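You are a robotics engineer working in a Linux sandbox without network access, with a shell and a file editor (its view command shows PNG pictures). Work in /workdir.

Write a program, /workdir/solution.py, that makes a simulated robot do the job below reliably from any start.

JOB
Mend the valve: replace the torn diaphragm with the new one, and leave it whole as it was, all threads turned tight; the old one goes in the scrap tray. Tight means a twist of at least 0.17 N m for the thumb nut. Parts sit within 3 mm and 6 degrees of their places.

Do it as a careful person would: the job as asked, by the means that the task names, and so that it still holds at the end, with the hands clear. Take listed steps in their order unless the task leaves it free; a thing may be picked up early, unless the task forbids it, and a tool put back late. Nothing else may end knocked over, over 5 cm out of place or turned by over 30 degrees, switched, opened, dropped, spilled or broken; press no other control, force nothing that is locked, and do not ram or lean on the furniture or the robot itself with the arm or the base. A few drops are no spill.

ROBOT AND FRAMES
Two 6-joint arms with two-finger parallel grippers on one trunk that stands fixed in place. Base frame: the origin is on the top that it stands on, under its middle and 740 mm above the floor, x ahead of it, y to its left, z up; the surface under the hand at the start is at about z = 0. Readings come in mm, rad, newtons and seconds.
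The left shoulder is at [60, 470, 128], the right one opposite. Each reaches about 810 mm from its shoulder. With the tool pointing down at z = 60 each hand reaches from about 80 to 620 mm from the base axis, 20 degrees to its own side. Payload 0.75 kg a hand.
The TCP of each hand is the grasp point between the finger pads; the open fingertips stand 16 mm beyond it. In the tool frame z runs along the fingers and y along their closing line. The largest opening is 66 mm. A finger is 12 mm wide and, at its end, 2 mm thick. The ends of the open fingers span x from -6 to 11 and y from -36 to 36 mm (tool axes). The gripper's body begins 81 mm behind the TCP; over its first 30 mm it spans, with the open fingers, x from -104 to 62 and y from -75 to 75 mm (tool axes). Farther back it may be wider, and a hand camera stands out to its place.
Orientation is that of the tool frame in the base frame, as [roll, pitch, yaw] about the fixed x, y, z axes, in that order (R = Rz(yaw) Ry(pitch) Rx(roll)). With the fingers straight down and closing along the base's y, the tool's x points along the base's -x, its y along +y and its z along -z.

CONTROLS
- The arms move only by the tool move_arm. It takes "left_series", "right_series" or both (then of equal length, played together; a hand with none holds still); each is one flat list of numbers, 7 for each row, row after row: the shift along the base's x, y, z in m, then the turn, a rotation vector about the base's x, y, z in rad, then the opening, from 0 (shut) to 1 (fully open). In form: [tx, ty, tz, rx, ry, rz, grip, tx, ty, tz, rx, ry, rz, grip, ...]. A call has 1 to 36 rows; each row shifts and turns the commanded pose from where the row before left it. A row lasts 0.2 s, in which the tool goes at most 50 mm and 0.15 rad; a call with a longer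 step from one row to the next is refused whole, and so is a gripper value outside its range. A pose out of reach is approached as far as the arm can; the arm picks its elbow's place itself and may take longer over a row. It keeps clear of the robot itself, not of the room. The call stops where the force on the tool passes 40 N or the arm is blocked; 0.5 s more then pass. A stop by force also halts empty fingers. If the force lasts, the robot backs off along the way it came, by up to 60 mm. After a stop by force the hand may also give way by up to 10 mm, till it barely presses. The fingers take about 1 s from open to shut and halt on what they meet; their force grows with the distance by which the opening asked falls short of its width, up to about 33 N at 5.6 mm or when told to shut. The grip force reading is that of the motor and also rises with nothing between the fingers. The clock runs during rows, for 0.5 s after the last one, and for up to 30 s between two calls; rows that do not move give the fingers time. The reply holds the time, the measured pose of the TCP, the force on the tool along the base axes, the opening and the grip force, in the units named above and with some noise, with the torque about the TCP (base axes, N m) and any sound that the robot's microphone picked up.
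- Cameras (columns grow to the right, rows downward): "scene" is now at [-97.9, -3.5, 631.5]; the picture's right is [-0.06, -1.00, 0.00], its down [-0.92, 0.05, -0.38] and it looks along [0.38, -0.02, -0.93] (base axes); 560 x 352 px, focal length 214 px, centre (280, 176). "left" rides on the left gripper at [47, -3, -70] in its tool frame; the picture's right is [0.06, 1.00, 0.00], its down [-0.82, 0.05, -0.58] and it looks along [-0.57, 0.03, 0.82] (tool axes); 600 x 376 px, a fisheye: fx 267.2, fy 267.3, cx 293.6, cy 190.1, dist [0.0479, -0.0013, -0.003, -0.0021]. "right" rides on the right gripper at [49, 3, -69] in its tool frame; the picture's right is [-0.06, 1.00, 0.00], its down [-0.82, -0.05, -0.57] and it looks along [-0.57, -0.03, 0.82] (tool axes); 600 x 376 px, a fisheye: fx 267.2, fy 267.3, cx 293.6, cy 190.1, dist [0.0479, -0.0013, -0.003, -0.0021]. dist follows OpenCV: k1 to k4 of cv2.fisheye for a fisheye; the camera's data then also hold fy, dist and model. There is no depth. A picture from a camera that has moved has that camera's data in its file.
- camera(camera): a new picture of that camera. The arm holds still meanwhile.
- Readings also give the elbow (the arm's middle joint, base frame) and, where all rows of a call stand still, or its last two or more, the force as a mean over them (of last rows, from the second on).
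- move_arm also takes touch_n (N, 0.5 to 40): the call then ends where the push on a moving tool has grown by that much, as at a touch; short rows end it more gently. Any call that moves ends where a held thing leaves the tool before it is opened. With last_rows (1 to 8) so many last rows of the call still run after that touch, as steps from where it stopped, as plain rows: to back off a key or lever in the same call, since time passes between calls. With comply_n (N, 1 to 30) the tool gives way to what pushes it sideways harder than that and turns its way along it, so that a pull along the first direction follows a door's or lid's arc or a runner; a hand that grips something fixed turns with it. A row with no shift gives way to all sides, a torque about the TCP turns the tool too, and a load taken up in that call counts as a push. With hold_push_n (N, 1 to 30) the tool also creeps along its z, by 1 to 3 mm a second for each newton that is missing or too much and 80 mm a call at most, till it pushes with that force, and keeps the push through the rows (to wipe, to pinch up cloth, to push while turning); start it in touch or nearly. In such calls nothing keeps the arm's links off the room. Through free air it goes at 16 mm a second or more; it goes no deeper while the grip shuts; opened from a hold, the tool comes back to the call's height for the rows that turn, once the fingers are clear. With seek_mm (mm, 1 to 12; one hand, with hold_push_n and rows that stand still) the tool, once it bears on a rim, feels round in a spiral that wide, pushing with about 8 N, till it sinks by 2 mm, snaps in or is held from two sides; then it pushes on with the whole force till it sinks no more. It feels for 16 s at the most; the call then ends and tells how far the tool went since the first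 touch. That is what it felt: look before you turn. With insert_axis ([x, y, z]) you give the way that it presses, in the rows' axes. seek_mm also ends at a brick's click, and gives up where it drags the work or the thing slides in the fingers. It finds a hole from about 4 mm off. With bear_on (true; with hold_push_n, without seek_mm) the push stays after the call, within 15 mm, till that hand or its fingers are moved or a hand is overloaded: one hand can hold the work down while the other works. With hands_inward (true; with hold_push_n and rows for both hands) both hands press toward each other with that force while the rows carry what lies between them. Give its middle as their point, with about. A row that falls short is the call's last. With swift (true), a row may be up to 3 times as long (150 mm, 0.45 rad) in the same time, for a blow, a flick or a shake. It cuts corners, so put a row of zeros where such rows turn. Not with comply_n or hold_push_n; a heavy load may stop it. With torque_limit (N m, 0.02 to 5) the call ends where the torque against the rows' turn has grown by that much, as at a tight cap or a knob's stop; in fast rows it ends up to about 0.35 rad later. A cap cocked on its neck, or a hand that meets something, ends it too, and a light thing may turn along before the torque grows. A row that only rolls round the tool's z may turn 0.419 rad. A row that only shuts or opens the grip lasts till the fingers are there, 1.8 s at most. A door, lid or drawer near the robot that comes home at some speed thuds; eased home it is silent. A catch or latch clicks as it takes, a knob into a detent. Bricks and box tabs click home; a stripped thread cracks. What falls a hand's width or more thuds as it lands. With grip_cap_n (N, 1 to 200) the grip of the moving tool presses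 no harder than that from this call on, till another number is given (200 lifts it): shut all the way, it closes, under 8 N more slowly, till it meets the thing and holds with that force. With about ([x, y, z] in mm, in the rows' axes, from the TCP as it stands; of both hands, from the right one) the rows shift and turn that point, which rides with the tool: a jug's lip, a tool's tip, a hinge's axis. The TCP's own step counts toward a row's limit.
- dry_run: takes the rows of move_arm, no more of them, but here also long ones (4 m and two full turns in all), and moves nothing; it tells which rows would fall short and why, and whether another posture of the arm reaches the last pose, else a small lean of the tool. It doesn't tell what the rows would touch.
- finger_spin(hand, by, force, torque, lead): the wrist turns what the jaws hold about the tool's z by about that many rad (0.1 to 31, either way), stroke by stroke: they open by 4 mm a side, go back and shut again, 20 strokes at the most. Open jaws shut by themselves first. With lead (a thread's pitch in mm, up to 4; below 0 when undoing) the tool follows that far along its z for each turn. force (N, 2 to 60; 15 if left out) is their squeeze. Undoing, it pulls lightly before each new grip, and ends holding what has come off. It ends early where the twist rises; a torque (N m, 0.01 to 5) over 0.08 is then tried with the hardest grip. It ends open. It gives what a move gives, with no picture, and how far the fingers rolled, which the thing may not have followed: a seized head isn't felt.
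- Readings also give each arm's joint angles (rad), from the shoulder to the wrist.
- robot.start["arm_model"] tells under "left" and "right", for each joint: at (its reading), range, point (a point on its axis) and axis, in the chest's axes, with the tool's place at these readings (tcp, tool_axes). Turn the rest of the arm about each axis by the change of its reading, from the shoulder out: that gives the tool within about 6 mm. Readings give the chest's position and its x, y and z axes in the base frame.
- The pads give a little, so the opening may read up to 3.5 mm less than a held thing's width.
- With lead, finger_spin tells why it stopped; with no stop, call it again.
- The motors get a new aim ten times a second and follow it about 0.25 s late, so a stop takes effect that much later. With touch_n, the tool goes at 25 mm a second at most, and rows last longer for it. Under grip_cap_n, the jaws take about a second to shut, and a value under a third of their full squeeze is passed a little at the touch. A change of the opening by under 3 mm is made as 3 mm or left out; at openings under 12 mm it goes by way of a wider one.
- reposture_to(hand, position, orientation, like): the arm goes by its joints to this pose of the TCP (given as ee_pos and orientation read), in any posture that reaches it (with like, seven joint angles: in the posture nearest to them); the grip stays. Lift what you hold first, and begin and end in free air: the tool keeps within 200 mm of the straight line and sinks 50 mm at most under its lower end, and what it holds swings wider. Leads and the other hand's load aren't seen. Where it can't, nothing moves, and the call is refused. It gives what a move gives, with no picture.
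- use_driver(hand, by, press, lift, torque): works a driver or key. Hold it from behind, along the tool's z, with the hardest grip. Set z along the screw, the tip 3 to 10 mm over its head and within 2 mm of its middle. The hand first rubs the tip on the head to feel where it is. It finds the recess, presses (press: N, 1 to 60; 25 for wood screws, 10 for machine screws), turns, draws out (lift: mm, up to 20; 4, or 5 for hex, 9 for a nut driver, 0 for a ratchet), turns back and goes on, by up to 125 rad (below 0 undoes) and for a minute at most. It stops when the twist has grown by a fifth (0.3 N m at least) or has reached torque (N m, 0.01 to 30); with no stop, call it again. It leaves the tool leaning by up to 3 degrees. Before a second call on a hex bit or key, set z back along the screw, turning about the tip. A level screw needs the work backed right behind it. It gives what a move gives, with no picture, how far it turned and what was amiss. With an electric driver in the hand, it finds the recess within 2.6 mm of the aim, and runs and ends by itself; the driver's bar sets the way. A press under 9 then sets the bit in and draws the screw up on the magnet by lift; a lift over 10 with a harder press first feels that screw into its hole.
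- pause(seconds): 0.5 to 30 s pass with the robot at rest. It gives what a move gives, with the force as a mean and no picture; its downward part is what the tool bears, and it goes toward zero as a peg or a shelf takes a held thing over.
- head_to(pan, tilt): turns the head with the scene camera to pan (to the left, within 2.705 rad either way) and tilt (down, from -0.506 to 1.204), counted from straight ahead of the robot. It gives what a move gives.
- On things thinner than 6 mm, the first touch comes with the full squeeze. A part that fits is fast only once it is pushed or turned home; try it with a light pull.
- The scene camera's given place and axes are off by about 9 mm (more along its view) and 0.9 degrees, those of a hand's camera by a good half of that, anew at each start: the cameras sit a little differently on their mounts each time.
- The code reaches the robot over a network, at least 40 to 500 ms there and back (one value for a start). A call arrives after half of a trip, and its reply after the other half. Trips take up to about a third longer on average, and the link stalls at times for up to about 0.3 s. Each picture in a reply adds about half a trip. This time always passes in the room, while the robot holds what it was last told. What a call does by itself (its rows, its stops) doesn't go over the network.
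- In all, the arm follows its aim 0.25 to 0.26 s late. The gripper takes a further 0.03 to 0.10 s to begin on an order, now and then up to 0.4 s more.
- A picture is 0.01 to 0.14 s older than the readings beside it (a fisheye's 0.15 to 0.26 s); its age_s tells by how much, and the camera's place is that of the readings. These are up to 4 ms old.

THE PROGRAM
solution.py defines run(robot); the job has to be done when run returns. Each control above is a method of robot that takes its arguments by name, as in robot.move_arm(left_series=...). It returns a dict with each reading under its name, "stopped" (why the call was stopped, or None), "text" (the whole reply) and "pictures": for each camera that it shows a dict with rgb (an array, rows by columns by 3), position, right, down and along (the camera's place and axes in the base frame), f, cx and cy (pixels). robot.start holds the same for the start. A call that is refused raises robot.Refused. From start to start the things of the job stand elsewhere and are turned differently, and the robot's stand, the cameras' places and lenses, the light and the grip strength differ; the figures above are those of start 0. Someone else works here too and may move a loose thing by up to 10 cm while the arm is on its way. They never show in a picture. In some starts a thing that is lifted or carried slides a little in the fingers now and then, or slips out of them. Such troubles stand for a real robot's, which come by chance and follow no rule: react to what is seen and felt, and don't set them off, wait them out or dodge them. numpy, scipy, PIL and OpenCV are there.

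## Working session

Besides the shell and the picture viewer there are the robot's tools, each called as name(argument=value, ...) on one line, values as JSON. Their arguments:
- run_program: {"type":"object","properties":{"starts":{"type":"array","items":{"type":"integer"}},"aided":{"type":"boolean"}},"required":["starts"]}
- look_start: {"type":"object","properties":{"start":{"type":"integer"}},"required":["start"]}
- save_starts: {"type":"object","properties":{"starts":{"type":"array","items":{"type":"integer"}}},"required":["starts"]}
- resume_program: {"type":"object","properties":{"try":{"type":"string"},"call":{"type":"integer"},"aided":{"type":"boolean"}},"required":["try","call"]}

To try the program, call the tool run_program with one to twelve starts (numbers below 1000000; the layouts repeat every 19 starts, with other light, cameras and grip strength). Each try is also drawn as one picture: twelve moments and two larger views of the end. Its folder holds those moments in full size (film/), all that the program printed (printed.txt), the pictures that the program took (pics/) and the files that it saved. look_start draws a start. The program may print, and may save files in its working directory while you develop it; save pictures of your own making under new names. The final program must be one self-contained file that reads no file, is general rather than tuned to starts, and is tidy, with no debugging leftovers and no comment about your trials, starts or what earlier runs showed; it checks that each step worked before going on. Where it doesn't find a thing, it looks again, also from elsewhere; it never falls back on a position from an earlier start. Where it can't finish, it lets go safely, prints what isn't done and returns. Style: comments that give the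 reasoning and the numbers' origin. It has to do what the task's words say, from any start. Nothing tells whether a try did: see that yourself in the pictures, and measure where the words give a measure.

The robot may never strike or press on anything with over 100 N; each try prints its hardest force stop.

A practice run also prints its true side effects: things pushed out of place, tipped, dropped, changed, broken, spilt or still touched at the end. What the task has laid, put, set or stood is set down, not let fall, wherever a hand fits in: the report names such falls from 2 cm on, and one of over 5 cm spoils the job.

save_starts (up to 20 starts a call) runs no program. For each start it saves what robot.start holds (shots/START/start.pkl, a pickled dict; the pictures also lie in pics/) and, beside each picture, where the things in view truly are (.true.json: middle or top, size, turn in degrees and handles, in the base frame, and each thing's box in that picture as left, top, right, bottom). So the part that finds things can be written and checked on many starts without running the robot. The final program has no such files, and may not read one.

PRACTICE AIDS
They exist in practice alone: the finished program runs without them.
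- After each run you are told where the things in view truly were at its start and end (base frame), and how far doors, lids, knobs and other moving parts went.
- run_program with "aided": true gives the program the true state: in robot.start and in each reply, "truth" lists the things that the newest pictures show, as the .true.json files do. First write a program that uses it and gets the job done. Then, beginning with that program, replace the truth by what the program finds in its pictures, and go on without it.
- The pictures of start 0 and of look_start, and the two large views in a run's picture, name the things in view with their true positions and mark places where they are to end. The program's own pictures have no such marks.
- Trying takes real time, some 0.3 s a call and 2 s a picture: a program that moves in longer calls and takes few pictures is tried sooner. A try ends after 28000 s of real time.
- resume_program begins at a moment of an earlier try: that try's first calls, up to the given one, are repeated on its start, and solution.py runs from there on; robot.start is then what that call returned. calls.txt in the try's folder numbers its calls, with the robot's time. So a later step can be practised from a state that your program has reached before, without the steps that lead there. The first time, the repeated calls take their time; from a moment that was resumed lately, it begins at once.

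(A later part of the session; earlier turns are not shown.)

```bash
cd /workdir/dev && cat src/50_bench.py
```

```text
# ------------------------------------------------------------------- bench

# The hand behind the fingers, in the tool frame: rail, housing, camera and wrist.
HAND = [block((-30, 30), (-75, 75), (-111, -81)), block((-104, 62), (-40, 40), (-150, -90)),
        block((25, 76), (-25, 25), (-120, -55)), block((-35, 35), (-35, 35), (-235, -111))]
TOP = block((-1000, 1000), (-1000, 1000), (-100, 0))
PINCH = np.array([3.3, 0, 13.5])  # the pads meet at their ends; this is the middle of that patch in the tool frame
PAD_GIVE = 1.35  # the opening reads this much less than what is held
ROUND = np.arange(0, 360, 15) * DEG


class Thing:
    def __init__(self, shape, place, landmark=False):
        self.shape, self.place, self.seat = shape, place, place
        self.landmark = landmark  # it is part of the valve now, and so helps to tell where the valve is
        self.lost = False

    @property
    def seated(self):
        return not self.lost and norm((self.place - self.seat)[:3, 3]) < 9

    @property
    def grip(self):
        """The height and width at which it is taken: an upturned diaphragm offers only its rim."""
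        if issubclass(self.shape, NewDiaphragm) and tilt_of(self.place) > 100 * DEG:
            return self.shape.middle, 57.3
        return self.shape.grip_height, self.shape.width

    def lose(self):
        self.place, self.lost, self.landmark = upright(*self.place[:2, 3], 0, yaw_of(self.place)), True, False

    def found_at(self, place):
        """Note its place, with no tilt if it about stands, and if it is round, with its y axis level."""
        if self.shape is Spring and tilt_of(place) > 100 * DEG:  # its ends are alike
            place = place @ pose((0, 0, Spring.height), (0, np.pi, 0))
        if tilt_of(place) < 4 * DEG:
            place = same_way(upright(*place[:3, 3], yaw_of(place)), self.place, self.shape.period)
        elif not self.shape.period:
            place = pose(place[:3, 3]) @ tipped(np.arctan2(place[1, 2], place[0, 2]), tilt_of(place))
        self.place, self.lost = place, False


def in_fingers(grip_height, lean=0.0):
    """Where a part is in the tool frame when it is gripped with the fingers at this angle to its axis."""
    return inv(pointing_down((0, 0, grip_height), 0, lean) @ pose(-PINCH))


def same_way(place, like, period):
    """The place, turned by whole periods to the heading nearest to that of another."""
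    turn = yaw_of(inv(place) @ like)
    return place @ upright(0, 0, 0, turn - wrap(turn, period) if period else turn)


class Bench:
    """What stands where, and how to see it and get to it. The valve as first seen fixes the frame."""

    def __init__(self, robot):
        self.robot = robot
        self.arms = [Arm(robot, "left"), Arm(robot, "right")]
        self.things = [Thing(Stand, np.eye(4))]
        self.body = None
        self.head_error = 0.0  # by how much the scene camera's given place is too high
        self.working = None  # the arm that is away from its rest

    def add(self, shape, place, landmark=False):
        self.things.append(Thing(shape, place, landmark))
        return self.things[-1]

    def nearest_arm(self, point):
        return min(self.arms, key=lambda arm: norm(arm.shoulder - point))

    # Getting about

    def gaps(self, arm, tool, opening, ignored=()):
        """The gaps between the hand with its load at this pose and everything near it."""
        own = [(tool, solid) for solid in HAND + finger_solids(round(opening))]
        if arm.load:
            own += [(tool @ arm.hold, solid) for solid in arm.load.shape.solids if arm.load not in ignored]
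        others = [(np.eye(4), TOP)] + [(thing.place, solid) for thing in self.things for solid in thing.shape.solids
                                       if thing is not arm.load and thing not in ignored]
        corners = np.vstack([apply(place, solid.corners) for place, solid in own])
        gaps = [100.0]
        for there, other in others:
            back = inv(there)
            if other.gap(apply(back, corners)) < 25:
                gaps += [max(other.gap(apply(back @ place, solid.corners)),
                             solid.gap(apply(inv(place) @ there, other.corners))) for place, solid in own]
        return np.array(gaps)

    def best_tool(self, arm, thing, place, hold, turns=ROUND, rise=55):
        """Of the tool poses that hold the thing at this place, turned any of these ways, the roomiest.

        Gives its cost too, which is infinite if none will do.
        """
        best, least = None, np.inf
        for turn in turns:
            tool = place @ upright(0, 0, 0, turn) @ inv(hold)
            cost = 20 * abs(arm.heading(tool) - arm.bearing(tool[:3, 3])) + 3000 * abs(tool[2, 1])  # level jaws
            if cost < least and arm.reaches(raised(tool, rise)):
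                gaps = self.gaps(arm, tool, min(thing.grip[1] + 14, WIDEST), [thing])
                cost += (np.maximum(25 - gaps, 0) ** 2).sum() + 20 * (np.maximum(6 - gaps, 0) ** 2).sum()
                if gaps.min() > 1 and cost < least:
                    best, least = tool, cost
        return best, least

    def is_clear(self, arm, start, end):
        return all(self.gaps(arm, tool, max(arm.opening, arm.width)).min() > 12 for tool in arm.path(start, end, 20))

    def crossing(self, arm, start, end):
        """The two poses at the lowest height at which the hand and its load get from one to the other."""
        lowest = max(start[2, 3], end[2, 3])
        if norm((end - start)[:2, 3]) > 30:  # over anything low that may have been moved into the way
            lowest = max(lowest, 35 + (arm.hold[2, 3] if arm.load else TIPS))
        for height in np.arange(lowest, 450, 10):
            ends = [arm.within_reach(at_height(tool, height)) for tool in (start, end)]
            if self.is_clear(arm, *ends):
                return ends
        raise Trouble("there is no clear way for the hand")

    def route(self, arm, target):
        """Up, across and down. A load rises or sinks beside the higher end, so that it has little to fall."""
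        here = arm.tool
        routes = [[here, *self.crossing(arm, here, target), target]]
        if arm.load and abs((target - here)[2, 3]) > 40:
            low, high = sorted((here, target), key=lambda tool: tool[2, 3])
            for angle in ROUND[::3]:
                aside = (60 + arm.load.shape.radius) * np.array([np.cos(angle), np.sin(angle), 0])
                via = pose(aside) @ at_height(high, low[2, 3])
                if arm.reaches(at_height(via, high[2, 3])) and self.is_clear(arm, via, at_height(via, high[2, 3])):
                    with contextlib.suppress(Trouble):
                        routes.append([here, *self.crossing(arm, here, via), *self.crossing(arm, via, target), target])
        return min(routes, key=lambda poses: sum(norm(between(a, b) * (1, 1, 1, 150, 150, 150)) * (a + b)[2, 3] ** 2
                                                 for a, b in zip(poses, poses[1:])))

    def travel(self, arm, target):
        if self.working not in (None, arm):
            self.rest(self.working)
        self.working = arm
        arm.recall(arm.posture(target))
        stops = self.route(arm, target)[1:]
        TRACE("travel", arm.side, target[:3, 3], yaw_of(target) / DEG, "heights", [round(s[2, 3]) for s in stops])
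        if stops[-2][2, 3] > target[2, 3] + 30:  # where the reach has drawn the hand in, the end is still upright
            stops.insert(-1, arm.within_reach(raised(target, 20)))
        for stop in stops:
            way = between(arm.tool, stop)
            if (abs(way) > 6 * FINE).any():
                arm.go(stop, 30 if norm(way[:2]) > abs(way[2]) else 15)

    def rest(self, arm):
        self.travel(arm, pointing_down((arm.shoulder[0] + 220, arm.shoulder[1], 330), 0))
        self.working = None

    def free_spots(self, thing, near):
        """Points on the bare bench where a thing could wait: first those with room all round, near ones first."""
        view, step = self.overview(), 5
        grid = np.stack(np.meshgrid(np.arange(-180, 640, step), np.arange(-600, 600, step), 0), -1)[:, :, 0]
        bare = cv2.remap(view.bare.astype(np.uint8), view.pixels(grid).astype(np.float32), None, cv2.INTER_NEAREST)
        bare[[0, -1]], bare[:, [0, -1]] = 0, 0
        for other in self.things:
            for solid in other.shape.solids if other is not thing else ():
                cells = (apply(other.place, solid.corners) - grid[0, 0])[:, :2] / step
                cv2.fillConvexPoly(bare, cv2.convexHull(cells.round().astype(np.int32)), 0)
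        room = (cv2.distanceTransform(bare, cv2.DIST_L2, 5) * step - thing.shape.radius)[::4, ::4]
        for least, most in ((38, np.inf), (22, 38), (10, 22)):
            yield from sorted(grid[::4, ::4][(least < room) & (room <= most)], key=lambda p: norm(p - near))[:80]

    # Looking

    def overview(self):
        view = View(self.robot.camera(camera="scene")["pictures"]["scene"])
        view.pose = raised(view.pose, -self.head_error)
        return view

    def overviews(self):
        """Pictures from the head, with the arms out of the way: straight ahead first, then from elsewhere."""
        if self.working:
            self.rest(self.working)
        for pan, tilt in ((0, 1.1), (0.6, 1.0), (-0.6, 1.0), (0, 0.8), (0, 1.2)):
            self.robot.head_to(pan=pan, tilt=tilt)
            yield self.overview()

    def views_over(self, arm, point, distance=200):
        """Hand camera pictures of a point from three sides."""
        for yaw in arm.bearing(point) + np.array([-55, 0, 55]) * DEG:
            # The fingers leave free what lies within 35 degrees of straight under the camera.
            back = 0.38 * distance - 20
            tool = pointing_down(point + (-back * np.cos(yaw), -back * np.sin(yaw), distance), yaw)
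            try:
                tool = self.crossing(arm, tool, tool)[0]
            except Trouble:
                continue
            if norm((tool[:3, 3] - arm.shoulder)[:2]) > 150:
                self.travel(arm, tool)
                yield self.look(arm)

    def veil(self, view, sought):
        """Tell the view what may stand in front of the sought things."""
        back = inv(view.pose)
        view.hiding = view.fingers + [(back @ thing.place, solid) for thing in self.things
                                      if thing not in sought and not thing.lost for solid in thing.shape.solids]
        return view

    def look(self, arm, at_load=True):
        """A hand camera picture. If it shows enough of the valve, the arm learns from it where it is."""
        landmarks = [thing for thing in self.things if thing.landmark]
        view, here = self.veil(arm.look(), landmarks), self.body.place
        valve = Assembly([(thing.shape, inv(here) @ thing.place) for thing in landmarks])
        count = len(visible_outline(view, valve, here))
        if count > 85 and norm(view.pose[:3, 3] - here[:3, 3]) < 380:
            spread = np.array([2, 2, 2, 0.01, 0.01, 0.01]) * (1 if len(arm.fixes) > 2 else 3)
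            place, share = best_first(fit([view], valve, guess, spread)
                                      for guess in (here, search(view, valve, here, 12)))[0]
            TRACE("aim", arm.side, dg(between(arm.tool, here @ inv(place) @ arm.tool)), share, count)
            if share > 0.55:
                arm.learn(here @ inv(place) @ arm.tool)
                view.pose = arm.tool @ arm.mount
        if arm.load and at_load:
            self.check_hold(arm, view)
        KEEP("view", view.pose, arm.mount, arm.width, [(t.shape.__name__, t.place) for t in self.things])
        return view

    def check_hold(self, arm, view):
        """Measure how the load sits in the fingers: they centre it sideways, but it may slide or pivot."""
        outside, view.pose, view.hiding = view.pose, arm.mount, view.fingers
        shape, spread = arm.load.shape, (3, 1, 3, 0.02, 0.04, 0.02)
        if issubclass(shape, NewDiaphragm):  # all of it looks as squashed as the part between the pads
            shape = Assembly([(shape, np.diag([1, min((arm.width + PAD_GIVE) / arm.load.grip[1], 1), 1, 1]))])
        hold, share = fit([view], shape, arm.hold, spread)
        if share < 0.6:
            guesses = [pose(PINCH + (x, 0, z), (0, pivot, 0)) @ pose(-PINCH) @ arm.hold
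                       for x in (-5, 0, 5) for z in (-5, 0, 5, 10) for pivot in np.arange(-0.6, 0.7, 0.2)]
            hold, share = best_first([(hold, share + 0.25)] + [fit([view], shape, guess, spread) for guess in guesses])[0]
        TRACE("hold", arm.load.shape.name, dg(between(arm.hold, hold)), share, hold[:3, 3], TRUE(arm.load))
        if share >= 0.6:
            arm.hold = hold
        view.pose, arm.load.place = outside, arm.tool @ arm.hold

    def measure(self, view, thing):
        """Renew a thing's place from a picture, if it still lies about where and how it did."""
        shape = thing.shape
        self.veil(view, [thing])
        yaws = np.arange(-12, 13, 4) * DEG if shape.period else (0.0,)
        spread = (6, 6, 0.5 if shape is Spring else 2, 0.02, 0.02, 0.1)  # a coil's size tells its distance badly
        place, share = best_first(fit([view], shape, guess, spread)
                                  for guess in (thing.place, search(view, shape, thing.place, 20, yaws)))[0]
        TRACE("measure", shape.name, dg(between(thing.place, place)), share, place[:3, 3], TRUE(thing))
        # An upturned nut looks the same from above, but its head is 5 mm lower.
        found = share > 0.5 and abs((place - thing.place)[2, 3]) < (3.5 if shape is Nut else 8)
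        if found:
            thing.found_at(place)
        return found

    def spot(self, view, thing):
        """Look anywhere in a picture for a thing that stands on the bench and has no like."""
        place = best_of(sightings(self.veil(view, [thing]), thing.shape, 8), 0.7)
        if place is not None:
            thing.found_at(at_height(place, 0))
            TRACE("spot", thing.shape.name, place[:3, 3])
        return place is not None

    def on_pipe(self, point):
        """Nothing can lie on the round pipes, and their ribbed unions look like the spring."""
        return Body.pipes.gap(apply(inv(self.body.place), [point])) < 5

    def patches(self, view, thing):
        """Where patches of a thing's colour and size show on the bench or the valve, near ones first."""
        shape, eye, points = thing.shape, view.pose[:3, 3], []
        view.hiding = view.fingers
        for blob in view.blobs(shape.colour, 8)[:40]:
            point = view.on_level(blob.mean(0), 0)
            hits = [(solid.entry(apply(back, eye), apply(back, [point]), 8 * (other.shape is shape))[0], other.shape)
                    for other in self.things if not other.lost
                    for back in [inv(other.place)] for solid in other.shape.solids]
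            way, under = min(hits + [(1, None)], key=lambda hit: hit[0])
            point = eye + way * (point - eye)
            size = len(blob) * (norm(point - eye) / view.focal[0] / shape.radius) ** 2 / np.pi
            # The leaflet's drawings, the other nuts and the solenoid's band have the parts' colours too.
            if (under not in (Leaflet, Stand, shape) and point[2] < 105 and 0.2 < size < 3.5
                    and view.clear(apply(inv(view.pose), [point]))[0] and norm(point - thing.place[:3, 3]) < 500):
                points.append(point)
        return sorted(points, key=lambda point: (self.on_pipe(point), norm(point - thing.place[:3, 3])))

    def examine(self, thing, point):
        """Look closely at a point; if the thing is there, work out how it lies."""
        shape, arm = thing.shape, self.nearest_arm(point)
        arm.opening = WIDEST
        views = list(self.views_over(arm, point, 60 + 1.2 * shape.radius))
        loose, fits = (8, 8, 8, 0.3, 0.3, 0.3), []
        for view in views:
            seen = [other for other in self.patches(view, thing) if norm((other - point)[:2]) < 25 + shape.radius]
            self.veil(view, [thing])
            for ground, tilt, yaw in itertools.product(seen[:2], ROUND[:13:3], ROUND[::2]):
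                guess = tipped(yaw, tilt) @ pose((0, 0, -shape.middle))
                ray = view.pose[:3, 3] - ground
                guess = pose(ground - ray / ray[2] * corners_of(shape, guess)[:, 2].min()) @ guess
                fits.append(fit([view], shape, guess, loose, (12, 8, 5, 3)))
        places = [fit(views, shape, guess, loose)[0] for guess, _ in best_first(fits)[:40]]
        # The arm's pose is good to 2 mm only, so in the end each picture judges the fit by itself.
        fits = best_first((place, np.mean([fit([view], shape, place, (2, 2, 2, 0.02, 0.02, 0.02))[1] for view in views]))
                          for place in places if not self.on_pipe(apply(place, (0, 0, shape.height / 2))))
        TRACE("examine", shape.name, point, [(p[:3, 3], round(tilt_of(p) / DEG), round(s, 2)) for p, s in fits[:1]])
        place = best_of(fits, 0.6)
        if place is not None:
            thing.found_at(place)
            TRACE("   is", thing.place[:3, 2], TRUE(thing))
        return place is not None

    def find(self, thing):
        """Look for a lost part: with a hand from over where it was last, then from the head."""
        last, examined = thing.place[:3, 3], []
        arm = self.nearest_arm(last)
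        arm.opening = WIDEST
        for view in itertools.chain(self.views_over(arm, last), self.overviews()):
            new = [point for point in self.patches(view, thing) if all(norm(point - old) > 30 for old in examined)]
            for point in new[:2]:
                examined.append(point)
                if self.examine(thing, point):
                    return
        raise Trouble(f"the {thing.shape.name} is nowhere to be seen")
```

```bash
cd /workdir/dev && cat src/60_handling.py
```

```text
# ---------------------------------------------------------------- handling

class Handler(Bench):
    """Taking parts, putting them by, and putting them into their seats."""

    @property
    def arm(self):
        """The arm that works on the valve."""
        return self.nearest_arm(self.body.place[:3, 3])

    def carrier(self, thing, places, arms, leans):
        """The arm and the hold, with the least of these leans, that suit a thing at all these places."""
        for lean in leans:
            holds = [in_fingers(thing.grip[0], angle) for angle in {lean, -lean}]
            plans = [(sum(self.best_tool(arm, thing, place, hold)[1] for place in places) + 300 * (arm is not self.arm),
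                      arm, hold) for arm in arms for hold in holds]
            cost, arm, hold = min(plans, key=lambda plan: plan[0])
            if cost < np.inf:
                TRACE("carrier", arm.side, lean / DEG, cost)
                return arm, hold
        return None

    def reach_for(self, arm, thing, hold):
        """Bring the open fingers over a thing and look again; give the pose that grips it."""
        arm.opening = min(thing.grip[1] + 14, WIDEST)
        for _ in range(3):
            expected = thing.place
            tool, _ = self.best_tool(arm, thing, expected, hold)
            if tool is None:
                break
            above = corners_of(thing.shape, expected)[:, 2].max() + 18 - apply(tool, PINCH)[2]
            self.travel(arm, raised(tool, above))
            view = self.look(arm)
            if not (thing.seated or self.measure(view, thing)):
                break
            off = apply(thing.place - expected, (0, 0, thing.grip[0]))
            if norm(off) < 8:
                return pose(off) @ tool
        thing.lose()
        raise Trouble(f"the {thing.shape.name} is not where it was")

    def close_on(self, arm, thing, tool):
        """Go down around a thing and shut the fingers on it."""
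        arm.settle(at_height(tool, arm.tool[2, 3]), 3 * FINE)
        arm.go(raised(tool, 1), 8)
        arm.settle(tool, 1.5 * FINE)
        hold = inv(arm.tool) @ (thing.place if thing.shape.period else same_way(thing.place, arm.tool, 0))
        width = arm.grip(0)
        TRACE("closed", thing.shape.name, arm.width, arm.read("wrist_force"), dg(between(arm.tool, tool)))
        if not 0.65 * thing.grip[1] < width < thing.grip[1] + 3:  # rubber gives by a quarter
            raise Trouble(f"the fingers did not get hold of the {thing.shape.name}")
        arm.load, arm.hold, thing.landmark = thing, pose((0, -apply(hold, (0, 0, thing.grip[0]))[1], 0)) @ hold, False

    def let_go(self, arm):
        """Open the fingers and rise clear of what they held."""
        top = corners_of(arm.load.shape, arm.load.place)[:, 2].max() if arm.load else arm.tool[2, 3]
        arm.load = None
        arm.grip(min(arm.width + 12, WIDEST))
        arm.go(arm.within_reach(raised(arm.tool, top + 25 - apply(arm.tool, PINCH)[2])), 10)

    def take(self, thing, arm, hold):
        self.close_on(arm, thing, self.reach_for(arm, thing, hold))
        arm.go(raised(arm.tool, 35), 5)
        self.look(arm)

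    def park(self, arm):
        """Set the load down on the bench, as nearly upright as the hand's lean allows."""
        thing = arm.load
        lean = np.arctan2(-arm.hold[0, 2], -arm.hold[2, 2])
        near = 0.5 * thing.place[:3, 3] + 0.35 * self.body.place[:3, 3] + 0.15 * self.arm.shoulder
        for spot in self.free_spots(thing, near):
            spot = upright(*spot, yaw_of(thing.place))
            # The bonnet keeps its heading, so that the wrist can bring it back the same way round.
            turns = (0.0,) if thing.shape.period and abs(lean) < 10 * DEG else ROUND
            tool, cost = self.best_tool(arm, thing, spot, self.footing(arm), turns, 80)
            if cost < 3000 and self.arm.reaches(pointing_down(spot[:3, 3] + (0, 0, 100), self.arm.bearing(spot[:3, 3]))):
                break
        else:
            raise Trouble(f"there is no room for the {thing.shape.name} on the bench")
        spot = tool @ self.footing(arm)
        self.travel(arm, raised(tool, 20))
        self.look(arm)
        self.set_down(arm, spot)
        thing.found_at(upright(*thing.place[:2, 3], 0, yaw_of(thing.place)))
        if abs(lean) > MOST_LEAN + 20 * DEG or not self.measure(self.look(arm), thing):
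            thing.lose()

    @staticmethod
    def footing(arm):
        """The level frame under the load's lowest point as it will be set down, in the tool frame."""
        lean = np.arctan2(-arm.hold[0, 2], -arm.hold[2, 2])
        tool = pointing_down((0, 0, 0), 0, np.clip(lean, -MOST_LEAN, MOST_LEAN))
        place = tool @ arm.hold
        return inv(tool) @ upright(*place[:2, 3], corners_of(arm.load.shape, place)[:, 2].min(), yaw_of(place))

    def set_down(self, arm, spot):
        arm.settle(raised(spot, 8) @ inv(self.footing(arm)), 3 * FINE)
        height = (arm.tool @ self.footing(arm) - spot)[2, 3]
        arm.lower(height - 4, height + 7)
        self.let_go(arm)

    def rearrange(self, thing):
        """Move a part that lies badly, with whichever hand can. Each time rights it by twice the hand's lean."""
        least = max(tilt_of(thing.place) - MOST_LEAN, 0)
        plan = self.carrier(thing, [thing.place], self.arms, least + np.arange(0, 85, 7) * DEG)
        if not plan:
            raise Trouble(f"neither hand can get at the {thing.shape.name}")
        self.take(thing, *plan)
        self.park(plan[0])

    def fetch(self, thing, destination=None):
        """Get a part into a hand, wherever and however it lies; give that arm.

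        Given a destination, either arm may do, leaning as far as it must to reach both ends.
        """
        for _ in range(6):
            for arm in self.arms:
                if arm.load is thing:
                    return arm
            if thing.lost:
                self.find(thing)
            if destination is None:
                plan = self.carrier(thing, [thing.place], [self.arm], [0.0])
            else:
                plan = self.carrier(thing, [thing.place, destination], self.arms, np.arange(0, 41, 8) * DEG)
            if plan:
                self.take(thing, *plan)
            else:
                self.rearrange(thing)
        raise Trouble(f"the {thing.shape.name} does not come to stand upright")

    def carrying(self, arm, place, turns=ROUND):
        """The tool pose that has the load at a place."""
        tool, _ = self.best_tool(arm, arm.load, place, arm.hold, turns, 35)
        if tool is None:
            name = arm.load.shape.name
            self.park(arm)
            raise Trouble(f"the hand could not bring the {name} to its place as it held it")
        return tool

    def mate(self, arm, seat, depth, turns=ROUND):
        """Lower the load onto its seat, which it enters depth mm higher up, and let go of it there."""
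        thing = arm.load
        tool = self.carrying(arm, seat, turns)
        seat = tool @ arm.hold

        def height():
            return thing.place[2, 3] - seat[2, 3]

        # From a little farther on, the camera sees the load and its seat apart.
        self.travel(arm, arm.within_reach(raised(tool @ pose((-15, 0, 0)), depth + 20)))
        self.look(arm)
        arm.go(raised(seat, depth + 8) @ inv(arm.hold), 10)
        arm.settle(raised(seat, depth + 3) @ inv(arm.hold), tries=6)
        arm.lower(height() - depth - 2, height() - depth + 4)
        TRACE("MOUTH", thing.shape.name, dg(between(seat, thing.place)), TRUE(thing))
        if height() > depth - 3:  # the fits have only about 1 mm of play, so it may bear on the rim
            arm.play([STILL] * 2, hold_push_n=5, seek_mm=4, insert_axis=[0, 0, -1])
        elif depth > 10:
            arm.go(raised(seat, 5) @ inv(arm.hold), 3)
        arm.lower(height() - 2, height() + 2)
        TRACE("SEAT", dg(between(seat, thing.place)), arm.read("wrist_force"), TRUE(thing))
        if height() > 2.5:
            self.look(arm)  # it may have slid up between the fingers instead
        if height() > 2.5:
            raise Trouble(f"the {thing.shape.name} did not go into its place")
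        self.let_go(arm)
        thing.place = seat
        if not self.measure(self.look(arm), thing) or norm((thing.place - seat)[:2, 3]) > 4:
            thing.lose()
            raise Trouble(f"the {thing.shape.name} did not stay in its place")
```

```bash
cd /workdir/dev && cat src/70_job.py; cat dbg.py x2.py
```

```text
# --------------------------------------------------------------------- job

RECESS = 6.0  # its depth, which is the diaphragm's thickness
THREAD = 6.0  # a nut rises by this much, 1 mm a turn, and then rests loose on the stud's plain end
STROKE = 44 * DEG  # to either side; farther round, a finger would meet the solenoid
TIGHT = 0.17
TWIST_MARGIN = 0.05  # a reading of the twist is good to 0.02 N m
NUDGE = 3 * DEG  # once a nut bears, each degree takes about 0.015 N m more


class Job(Handler):
    def __init__(self, robot):
        super().__init__(robot)
        self.idle_twists = []  # as read while a nut runs free: the wrist's own friction

    def survey(self):
        """Get the arms out of the picture and find the valve, the leaflet, the tray and the new diaphragm."""
        for arm in self.arms:
            arm.go(arm.within_reach(at_height(arm.tool, 340)))  # well over the leaflet, which is 265 mm high
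            self.rest(arm)
        for view in self.overviews():
            place = best_of(sightings(view, Valve(), NUT_SEAT, (20, 20, 15, 0.01, 0.01, 0.1)), 0.55)
            if place is not None:
                break
        else:
            raise Trouble("the valve is nowhere to be seen")
        self.head_error = place[2, 3]
        place = upright(*place[:2, 3], 0, yaw_of(place))
        TRACE("valve", place[:3, 3], yaw_of(place) / DEG, self.head_error)
        self.body = self.add(Body, place, True)
        self.bonnet = self.add(Bonnet, raised(place, BODY_TOP), True)
        self.nuts = [self.add(Nut, place @ upright(x, y, NUT_SEAT), True) for x, y in STUDS]
        self.spring = self.add(Spring, raised(place, BODY_TOP))
        self.torn = self.add(TornDiaphragm, raised(place, BODY_TOP - RECESS))
        self.new, self.tray = self.add(NewDiaphragm, self.torn.seat), self.add(Tray, place)
        leaflet = None
        for thing in (self.new, self.tray):
            thing.lose()
        for view in self.overviews():
            unseen = [thing for thing in (self.new, self.tray) if thing.lost and not self.spot(view, thing)]
            if leaflet is None:
                leaflet = best_of(leaflet_sightings(view), 0.6)
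            if leaflet is not None and not unseen:
                break
        if leaflet is not None:
            self.add(Leaflet, upright(*leaflet[:2, 3], 0, yaw_of(leaflet)))
            TRACE("leaflet", (leaflet @ pose((96.5, 0, 0)))[:3, 3])
        for arm in sorted(self.arms, key=lambda arm: arm is self.arm):
            self.calibrate(arm)

    def calibrate(self, arm):
        """Find how the hand camera sits, from the fingers, and then the arm's errors, from the valve."""
        best = 0.0
        for yaw in np.array([-70, 70, 0]) * DEG * np.sign(arm.shoulder[1]):
            self.travel(arm, pointing_down((arm.shoulder[0] + 220, arm.shoulder[1], 200), yaw, -0.3))
            shots = [(width, arm.look()) for width in map(arm.grip, (20, 50))]
            mount, share = mount_from_fingers(shots, arm.given_mount)
            TRACE("mount", arm.side, dg(between(arm.given_mount, mount)), share)
            if share > best:
                arm.mount, best = mount, share
            if best > 0.9:
                break
        here = self.body.place
        arm.opening = WIDEST
        for view in self.views_over(arm, here[:3, 3]):
            if not arm.fixes:
                view.hiding = view.fingers
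                place = best_of(sightings(view, Valve(), NUT_SEAT, (10, 10, 10, 0.06, 0.06, 0.06)), 0.55)
                if place is not None:
                    arm.learn(here @ inv(same_way(place, here, Bonnet.period)) @ arm.tool)
        TRACE("calibrated", arm.joint_error / DEG, arm.stand_error[:3], dg(arm.local_error))
        if not arm.fixes:
            raise Trouble(f"the {arm.side} hand's camera does not show the valve")

    # Turning the nuts

    def heading(self, nut):
        """The hand's heading in mid stroke, and how far it can turn to either side of that."""
        inward = self.body.place[:3, 3] - nut.seat[:3, 3]
        middle = np.arctan2(inward[1], inward[0])
        roll = wrap(middle - self.arm.bearing(nut.seat[:3, 3] - self.arm.stand_error[:3])) + self.arm.joint_error[5]
        least, most = max(-STROKE, -MOST_ROLL - roll), min(STROKE, MOST_ROLL - roll)
        return middle + (most + least) / 2, (most - least) / 2

    def on_nut(self, nut, turn=0.0):
        """The tool pose on a nut; its axis is set so that the nut is amid the pads in mid stroke."""
        middle = upright(*nut.place[:3, 3], self.heading(nut)[0]) @ inv(in_fingers(Nut.grip_height))
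        return middle @ pose(turn=(0, 0, -turn))

    def straddle(self, nut):
        """Bring the open fingers down around a nut, in mid stroke, where they have the most room."""
        arm = self.arm
        arm.opening, nut.landmark = Nut.width + 16, False
        self.travel(arm, raised(self.on_nut(nut), 25))
        self.gauge(nut)
        arm.settle(raised(self.on_nut(nut), 16), 3 * FINE)
        arm.go(raised(self.on_nut(nut), 1), 8)
        arm.opening = Nut.width + 8

    def gauge(self, nut):
        """Look where a nut on its stud is; give its height over its seat, which is good to 1 mm."""
        view = self.veil(self.look(self.arm), [nut, self.body])
        place, share = best_first(fit([view], Nut, raised(nut.place, by), (1.5, 1.5, 1.5, 0.003, 0.003, 0.003))
                                  for by in (0, -3, 3))[0]
        TRACE("gauge", (nut.place - nut.seat)[:3, 3], (place - nut.seat)[:3, 3], share, TRUE(nut))
        if share < 0.35:
            nut.lose()
            raise Trouble("a nut is not on its stud")
        nut.place = pose(place[:3, 3])
        return place[2, 3] - NUT_SEAT

    def clasp(self, nut, turn):
        """Get the open fingers to the beginning of a stroke; they shut with the next move."""
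        arm, tool, tolerance = self.arm, self.on_nut(nut, turn), FINE * (1.8, 1.8, 1, 2, 2, 2)
        if (abs(between(arm.tool, tool)) > 2 * tolerance).any():
            arm.settle(tool, tolerance)
        if norm(between(arm.tool, tool)[:3]) > 4:
            raise Trouble("the fingers do not get around a nut")
        arm.opening = 0

    def twist(self, nut):
        """The torque about the gripped nut's axis against a clockwise turn, with the wrist's friction in it."""
        arm = self.arm
        if abs(arm.width - Nut.width) > 4 or norm(between(arm.tool, self.on_nut(nut))[:3]) > 8:
            raise Trouble("the fingers came off a nut")
        return (arm.read("wrist_torque") + np.cross((arm.tool - nut.place)[:3, 3] / 1000, arm.read("wrist_force")))[2]

    def stroke(self, nut, way, step=0.41, **options):
        """Grip the nut, turn it anticlockwise (way 1) or clockwise (-1), open and turn back; tell if it jammed."""
        arm, reach = self.arm, way * self.heading(nut)[1]
        self.clasp(nut, -reach)
        start = yaw_of(arm.tool)
        stopped = arm.roll(2 * reach, step, **options)
        turned, twist = wrap(yaw_of(arm.tool) - start), self.twist(nut)
        TRACE(" stroke", nut.place[2, 3], turned / DEG, (inv(arm.tool) @ nut.place)[:3, 3], arm.width, arm.read("wrist_force"), twist, TRUE(nut)[:38])
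        if way < 0 and not stopped:
            self.idle_twists.append(twist)
        nut.place = at_height(nut.place, np.clip(nut.place[2, 3] + turned / (2 * np.pi), NUT_SEAT, NUT_SEAT + THREAD))
        arm.opening = Nut.width + 8
        arm.roll(-turned if stopped else -2 * reach)
        return stopped

    def strokes(self, nut, turns):
        """Count off the strokes for so many turns, with a look at the nut before every ninth."""
        for done in range(int(np.pi * turns / self.heading(nut)[1]) + 1):
            if done % 9 == 0:
                self.arm.play([STILL])
                self.gauge(nut)
            yield done

    def unscrew(self, nut):
        arm, turns = self.arm, max(NUT_SEAT + THREAD - nut.place[2, 3], 0) + 0.3
        self.straddle(nut)
        for _ in range(8):
            for _ in self.strokes(nut, turns):
                self.stroke(nut, 1)
            arm.go(self.on_nut(nut))
            turns = max(THREAD - self.gauge(nut), 0.7)
            if turns > 1.5:
                continue
            tool = self.on_nut(nut)
            self.close_on(arm, nut, tool)
            # A nut that still hangs on its thread holds the hand back by 2 N for each mm.
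            for _ in range(4):
                arm.play([np.r_[0, 0, 2, 0, 0, 0]] * 2 + [STILL])
                if arm.read("wrist_force")[2] < -13:
                    break
            else:
                arm.go(raised(tool, 25), 5)
                self.look(arm)
                return
            arm.go(tool, 5)
            arm.load = None
            arm.grip(Nut.width + 8)
        raise Trouble("a nut does not come off")

    # The steps. Each can be begun again from wherever a mishap has left its part.

    def remove(self, thing):
        if thing.shape is Nut and thing.seated and not self.arm.load:
            self.unscrew(thing)
        self.park(self.fetch(thing))
        if thing.lost:
            self.find(thing)

    def find_tray(self, arm):
        last = self.tray.place[:3, 3]
        views = itertools.chain([self.overview()], self.views_over(arm, last, 150), self.overviews())
        if not any(self.spot(view, self.tray) for view in views):
            raise Trouble("the scrap tray is nowhere to be seen")
        return raised(self.tray.place, Tray.floor)

    def scrap(self, torn):
        arm = self.fetch(torn, self.find_tray(self.working or self.arm))
        tool = self.carrying(arm, raised(self.tray.place, Tray.floor))
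        spot = tool @ self.footing(arm)
        self.travel(arm, raised(tool, 35))
        if not self.measure(self.look(arm), self.tray):
            raise Trouble("the scrap tray is not where it was")
        self.set_down(arm, upright(*raised(self.tray.place, Tray.floor)[:3, 3], yaw_of(spot)))
        torn.found_at(upright(*torn.place[:2, 3], Tray.floor))
        if not self.measure(self.look(arm), torn) or abs(inv(self.tray.place) @ torn.place)[:2, 3].max() > 28:
            torn.lose()
            raise Trouble("the torn diaphragm is not in the tray")

    def fit_diaphragm(self, new):
        if not any(arm.load for arm in self.arms) and tilt_of(new.place) == 0:
            self.spot(self.overview(), new)
        self.mate(self.fetch(new, new.seat), new.seat, RECESS)
        new.landmark = True

    def fit_spring(self, spring):
        self.mate(self.fetch(spring), at_height(self.new.place, BODY_TOP), NewDiaphragm.height - RECESS)

    def fit_bonnet(self, bonnet):
        self.mate(self.fetch(bonnet), bonnet.seat, STUD_TOP - BODY_TOP, (0.0,))
        bonnet.landmark = True

    def fit_nut(self, nut):
        """Set a nut on its stud and run it down till it bears."""
        arm, seat, jams = self.arm, raised(nut.seat, THREAD), 0
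        if arm.load or not nut.seated:
            self.fetch(nut)
            self.mate(arm, seat, STUD_TOP - seat[2, 3], [self.heading(nut)[0] - yaw_of(seat @ inv(arm.hold))])
        self.straddle(nut)
        for _ in self.strokes(nut, THREAD + 4):
            # A stop takes effect 0.25 s late, so the last turn is a slow one.
            step, limit = (0.08, 0.12) if nut.place[2, 3] < NUT_SEAT + 1.3 else (0.41, 0.25)
            if self.stroke(nut, -1, step, torque_limit=limit):
                jams += 1
                if self.gauge(nut) < 1.5 or jams > 3:
                    break
        self.leave(nut)

    def tighten(self, nut):
        """Turn a nut on in small steps till it has twice taken the twist.

        The pads slide on the knurl at about 0.2 N m, but bite at least once in every 45 degrees.
        """
        arm, reach, twists = self.arm, self.heading(nut)[1], [0.0, 0.0]
        steps = int(2 * reach / NUDGE)
        self.straddle(nut)
        for done in range(6 * steps):
            if done % steps == 0:
                arm.grip(Nut.width + 8)
                self.gauge(nut)
                self.clasp(nut, reach)
            arm.roll(-NUDGE)
            twists = sorted(twists + [self.twist(nut) - np.median(self.idle_twists)])[-2:]
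            TRACE("  nudge", self.twist(nut), (inv(arm.tool) @ nut.place)[0, 3], arm.width, arm.read("wrist_force"), TRUE(nut)[:38])
            if twists[0] > TIGHT + TWIST_MARGIN:
                break
        TRACE("WRUNG", np.array(twists), done, np.median(self.idle_twists))
        self.leave(nut)
        if twists[0] < TIGHT:
            raise Trouble("a nut does not get tight")

    def leave(self, nut):
        """Let go of a nut and see that it is down; one that is not has to come off again."""
        self.let_go(self.arm)
        if self.gauge(nut) > 2:
            self.unscrew(nut)
            raise Trouble("a nut did not run down its thread")
        nut.place, nut.landmark = nut.seat, True

    def steps(self):
        def each_nut(words, step):
            return [(f"{words} nut {number}", step, nut) for number, nut in enumerate(self.nuts, 1)]

        return [*each_nut("take off", self.remove),
                ("lift off the bonnet", self.remove, self.bonnet),
                ("take out the spring", self.remove, self.spring),
                ("put the torn diaphragm in the scrap tray", self.scrap, self.torn),
                ("put in the new diaphragm", self.fit_diaphragm, self.new),
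                ("put back the spring", self.fit_spring, self.spring),
                ("put back the bonnet", self.fit_bonnet, self.bonnet),
                *each_nut("screw on", self.fit_nut),
                *each_nut("tighten", self.tighten)]

    def persist(self, step, thing):
        """Do a step; after a mishap, get the hand clear and begin it again."""
        for tries_left in reversed(range(7)):
            try:
                if thing.lost:
                    self.find(thing)
                return step(thing)
            except Trouble as trouble:
                if not tries_left:
                    raise
                print(f"Trying again: {trouble}.")
                TRACE("TROUBLE", trouble)
                self.back_off()

    def back_off(self):
        arm = self.working
        with contextlib.suppress(Trouble):
            if arm and arm.load:
                arm.go(arm.within_reach(raised(arm.tool, 25)), 5)
            elif arm:
                self.let_go(arm)

    def withdraw(self):
        """Put down whatever is still held, and take the hand away."""
        arm = self.working
        if arm and arm.load:
            with contextlib.suppress(Trouble):
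                self.park(arm)
        if arm:
            with contextlib.suppress(Trouble):
                if arm.load:
                    arm.lower(0, arm.tool[2, 3])
                if arm.opening == 0:
                    self.let_go(arm)
                self.rest(arm)


def run(robot):
    job, undone = Job(robot), ["all of the job"]
    try:
        job.survey()
        undone = [words for words, _, _ in job.steps()]
        for _, step, thing in job.steps():
            job.persist(step, thing)
            undone.pop(0)
        print("The valve is mended.")
    except (Trouble, robot.Refused) as trouble:
        print(f"Giving up: {trouble}. Not done: {', '.join(undone)}.")
    job.withdraw()

# ---- development only
import pickle, sys, time
np.set_printoptions(precision=2,suppress=True,linewidth=220)
def dg(t): return np.r_[t[:3],t[3:]/DEG]
_tf=open('trace.txt','w'); _lf=open('log.pkl','wb'); _n=[0,0.0]
def TRACE(*a):
    print(f'[{_n[0]} {_n[1]:.0f}s]',*[round(float(x),3) if isinstance(x,(float,np.floating)) else x for x in a],file=_tf,flush=True)
def KEEP(*a): pickle.dump((_n[0],)+a,_lf); _lf.flush()
class Spy:
    def __init__(s,r): s._r=r; s.start=r.start; s.Refused=r.Refused; s.truth=r.start.get('truth'); KEEP('start',{},r.start)
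    def __getattr__(s,k):
        f=getattr(s._r,k)
        def g(**kw):
            r=f(**kw); _n[0]+=1; _n[1]=r.get('t',_n[1]); KEEP(k,kw,r)
            if r.get('truth'): s.truth=r['truth']
            ex={a:b for a,b in r.items() if not a.startswith(('left','right','chest','head','stops so','stopped in')) and a not in('text','t','truth','pictures','taken') and b}
            if ex: TRACE('   reply',k,ex)
            return r
        return g
_J=[None]
def TRUE(thing):
    job=_J[0]; T=job.robot.truth or []; off=job.__dict__.get('offset',np.zeros(3)); c=apply(thing.place,(0,0,thing.shape.height/2))+off
    T=[t for t in T if thing.shape.name in t['name'] and 'centre' in t]
    if not T: return ''
    t=min(T,key=lambda t:norm(t['centre']-c)); return f"TRUE {np.array(t['centre']).astype(int)} yaw {t['yaw']} tilt {t['tilt']} mine {c.round(1)}"
def freeze(job):
    ids={id(t):('T',i) for i,t in enumerate(job.things)}; ids.update({id(a):('A',i) for i,a in enumerate(job.arms)})
    def enc(v):
        if id(v) in ids: return ('@ref',)+ids[id(v)]
        if isinstance(v,type): return ('@cls',v.__name__)
        if isinstance(v,list): return [enc(x) for x in v]
        return v
    d=lambda o:{k:enc(v) for k,v in o.__dict__.items() if k not in('robot','reading')}
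    return dict(job=d(job),arms=[d(a) for a in job.arms],things=[d(t) for t in job.things])
def thaw(job,S):
    things=[Thing(None,None) for _ in S['things']]; arms=job.arms
    def dec(v):
        if isinstance(v,tuple) and len(v) and isinstance(v[0],str) and v[0]=='@ref': return (things if v[1]=='T' else arms)[v[2]]
        if isinstance(v,tuple) and len(v) and isinstance(v[0],str) and v[0]=='@cls': return globals()[v[1]]
        if isinstance(v,list): return [dec(x) for x in v]
        return v
    for o,d in zip([job]+arms+things,[S['job']]+S['arms']+S['things']): o.__dict__.update({k:dec(v) for k,v in d.items()})
RESUME=None; OpenBody=Body
def devrun(robot,steps):
    if RESUME:
        fake=dict(position=[0,0,0],right=[1,0,0],down=[0,1,0],along=[0,0,1],f=1,cx=0,cy=0,rgb=np.full((40,40,3),99,np.uint8))
        robot.start['pictures']=dict(left=fake,right=fake)
    robot=Spy(robot); job=_J[0]=Job(robot); first=0
    if RESUME:
        import base64,zlib
        first,_n[0],S=pickle.loads(zlib.decompress(base64.b64decode(RESUME))); thaw(job,S)
    try:
        for k in range(first,99):
            KEEP('state',k,freeze(job))
            if k==0:
                job.survey()
                if robot.start.get('truth'):
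                    b=[t for t in robot.start['truth'] if 'bonnet' in t['name']][0]; job.offset=(b['centre']-job.body.place[:3,3])*(1,1,0); TRACE('offset',job.offset)
                continue
            S=steps(job)
            if k>len(S): break
            TRACE('=== STEP',k,S[k-1][0],'cpu',time.process_time()); job.persist(*S[k-1][1:])
        print('ALL DONE'); TRACE('=== END')
    except Exception as e:
        import traceback; TRACE(traceback.format_exc()); print('FAILED in step',k,repr(e))
        if not isinstance(e,Trouble): return
    job.withdraw()
def run(robot): devrun(robot,lambda job:job.steps())
```

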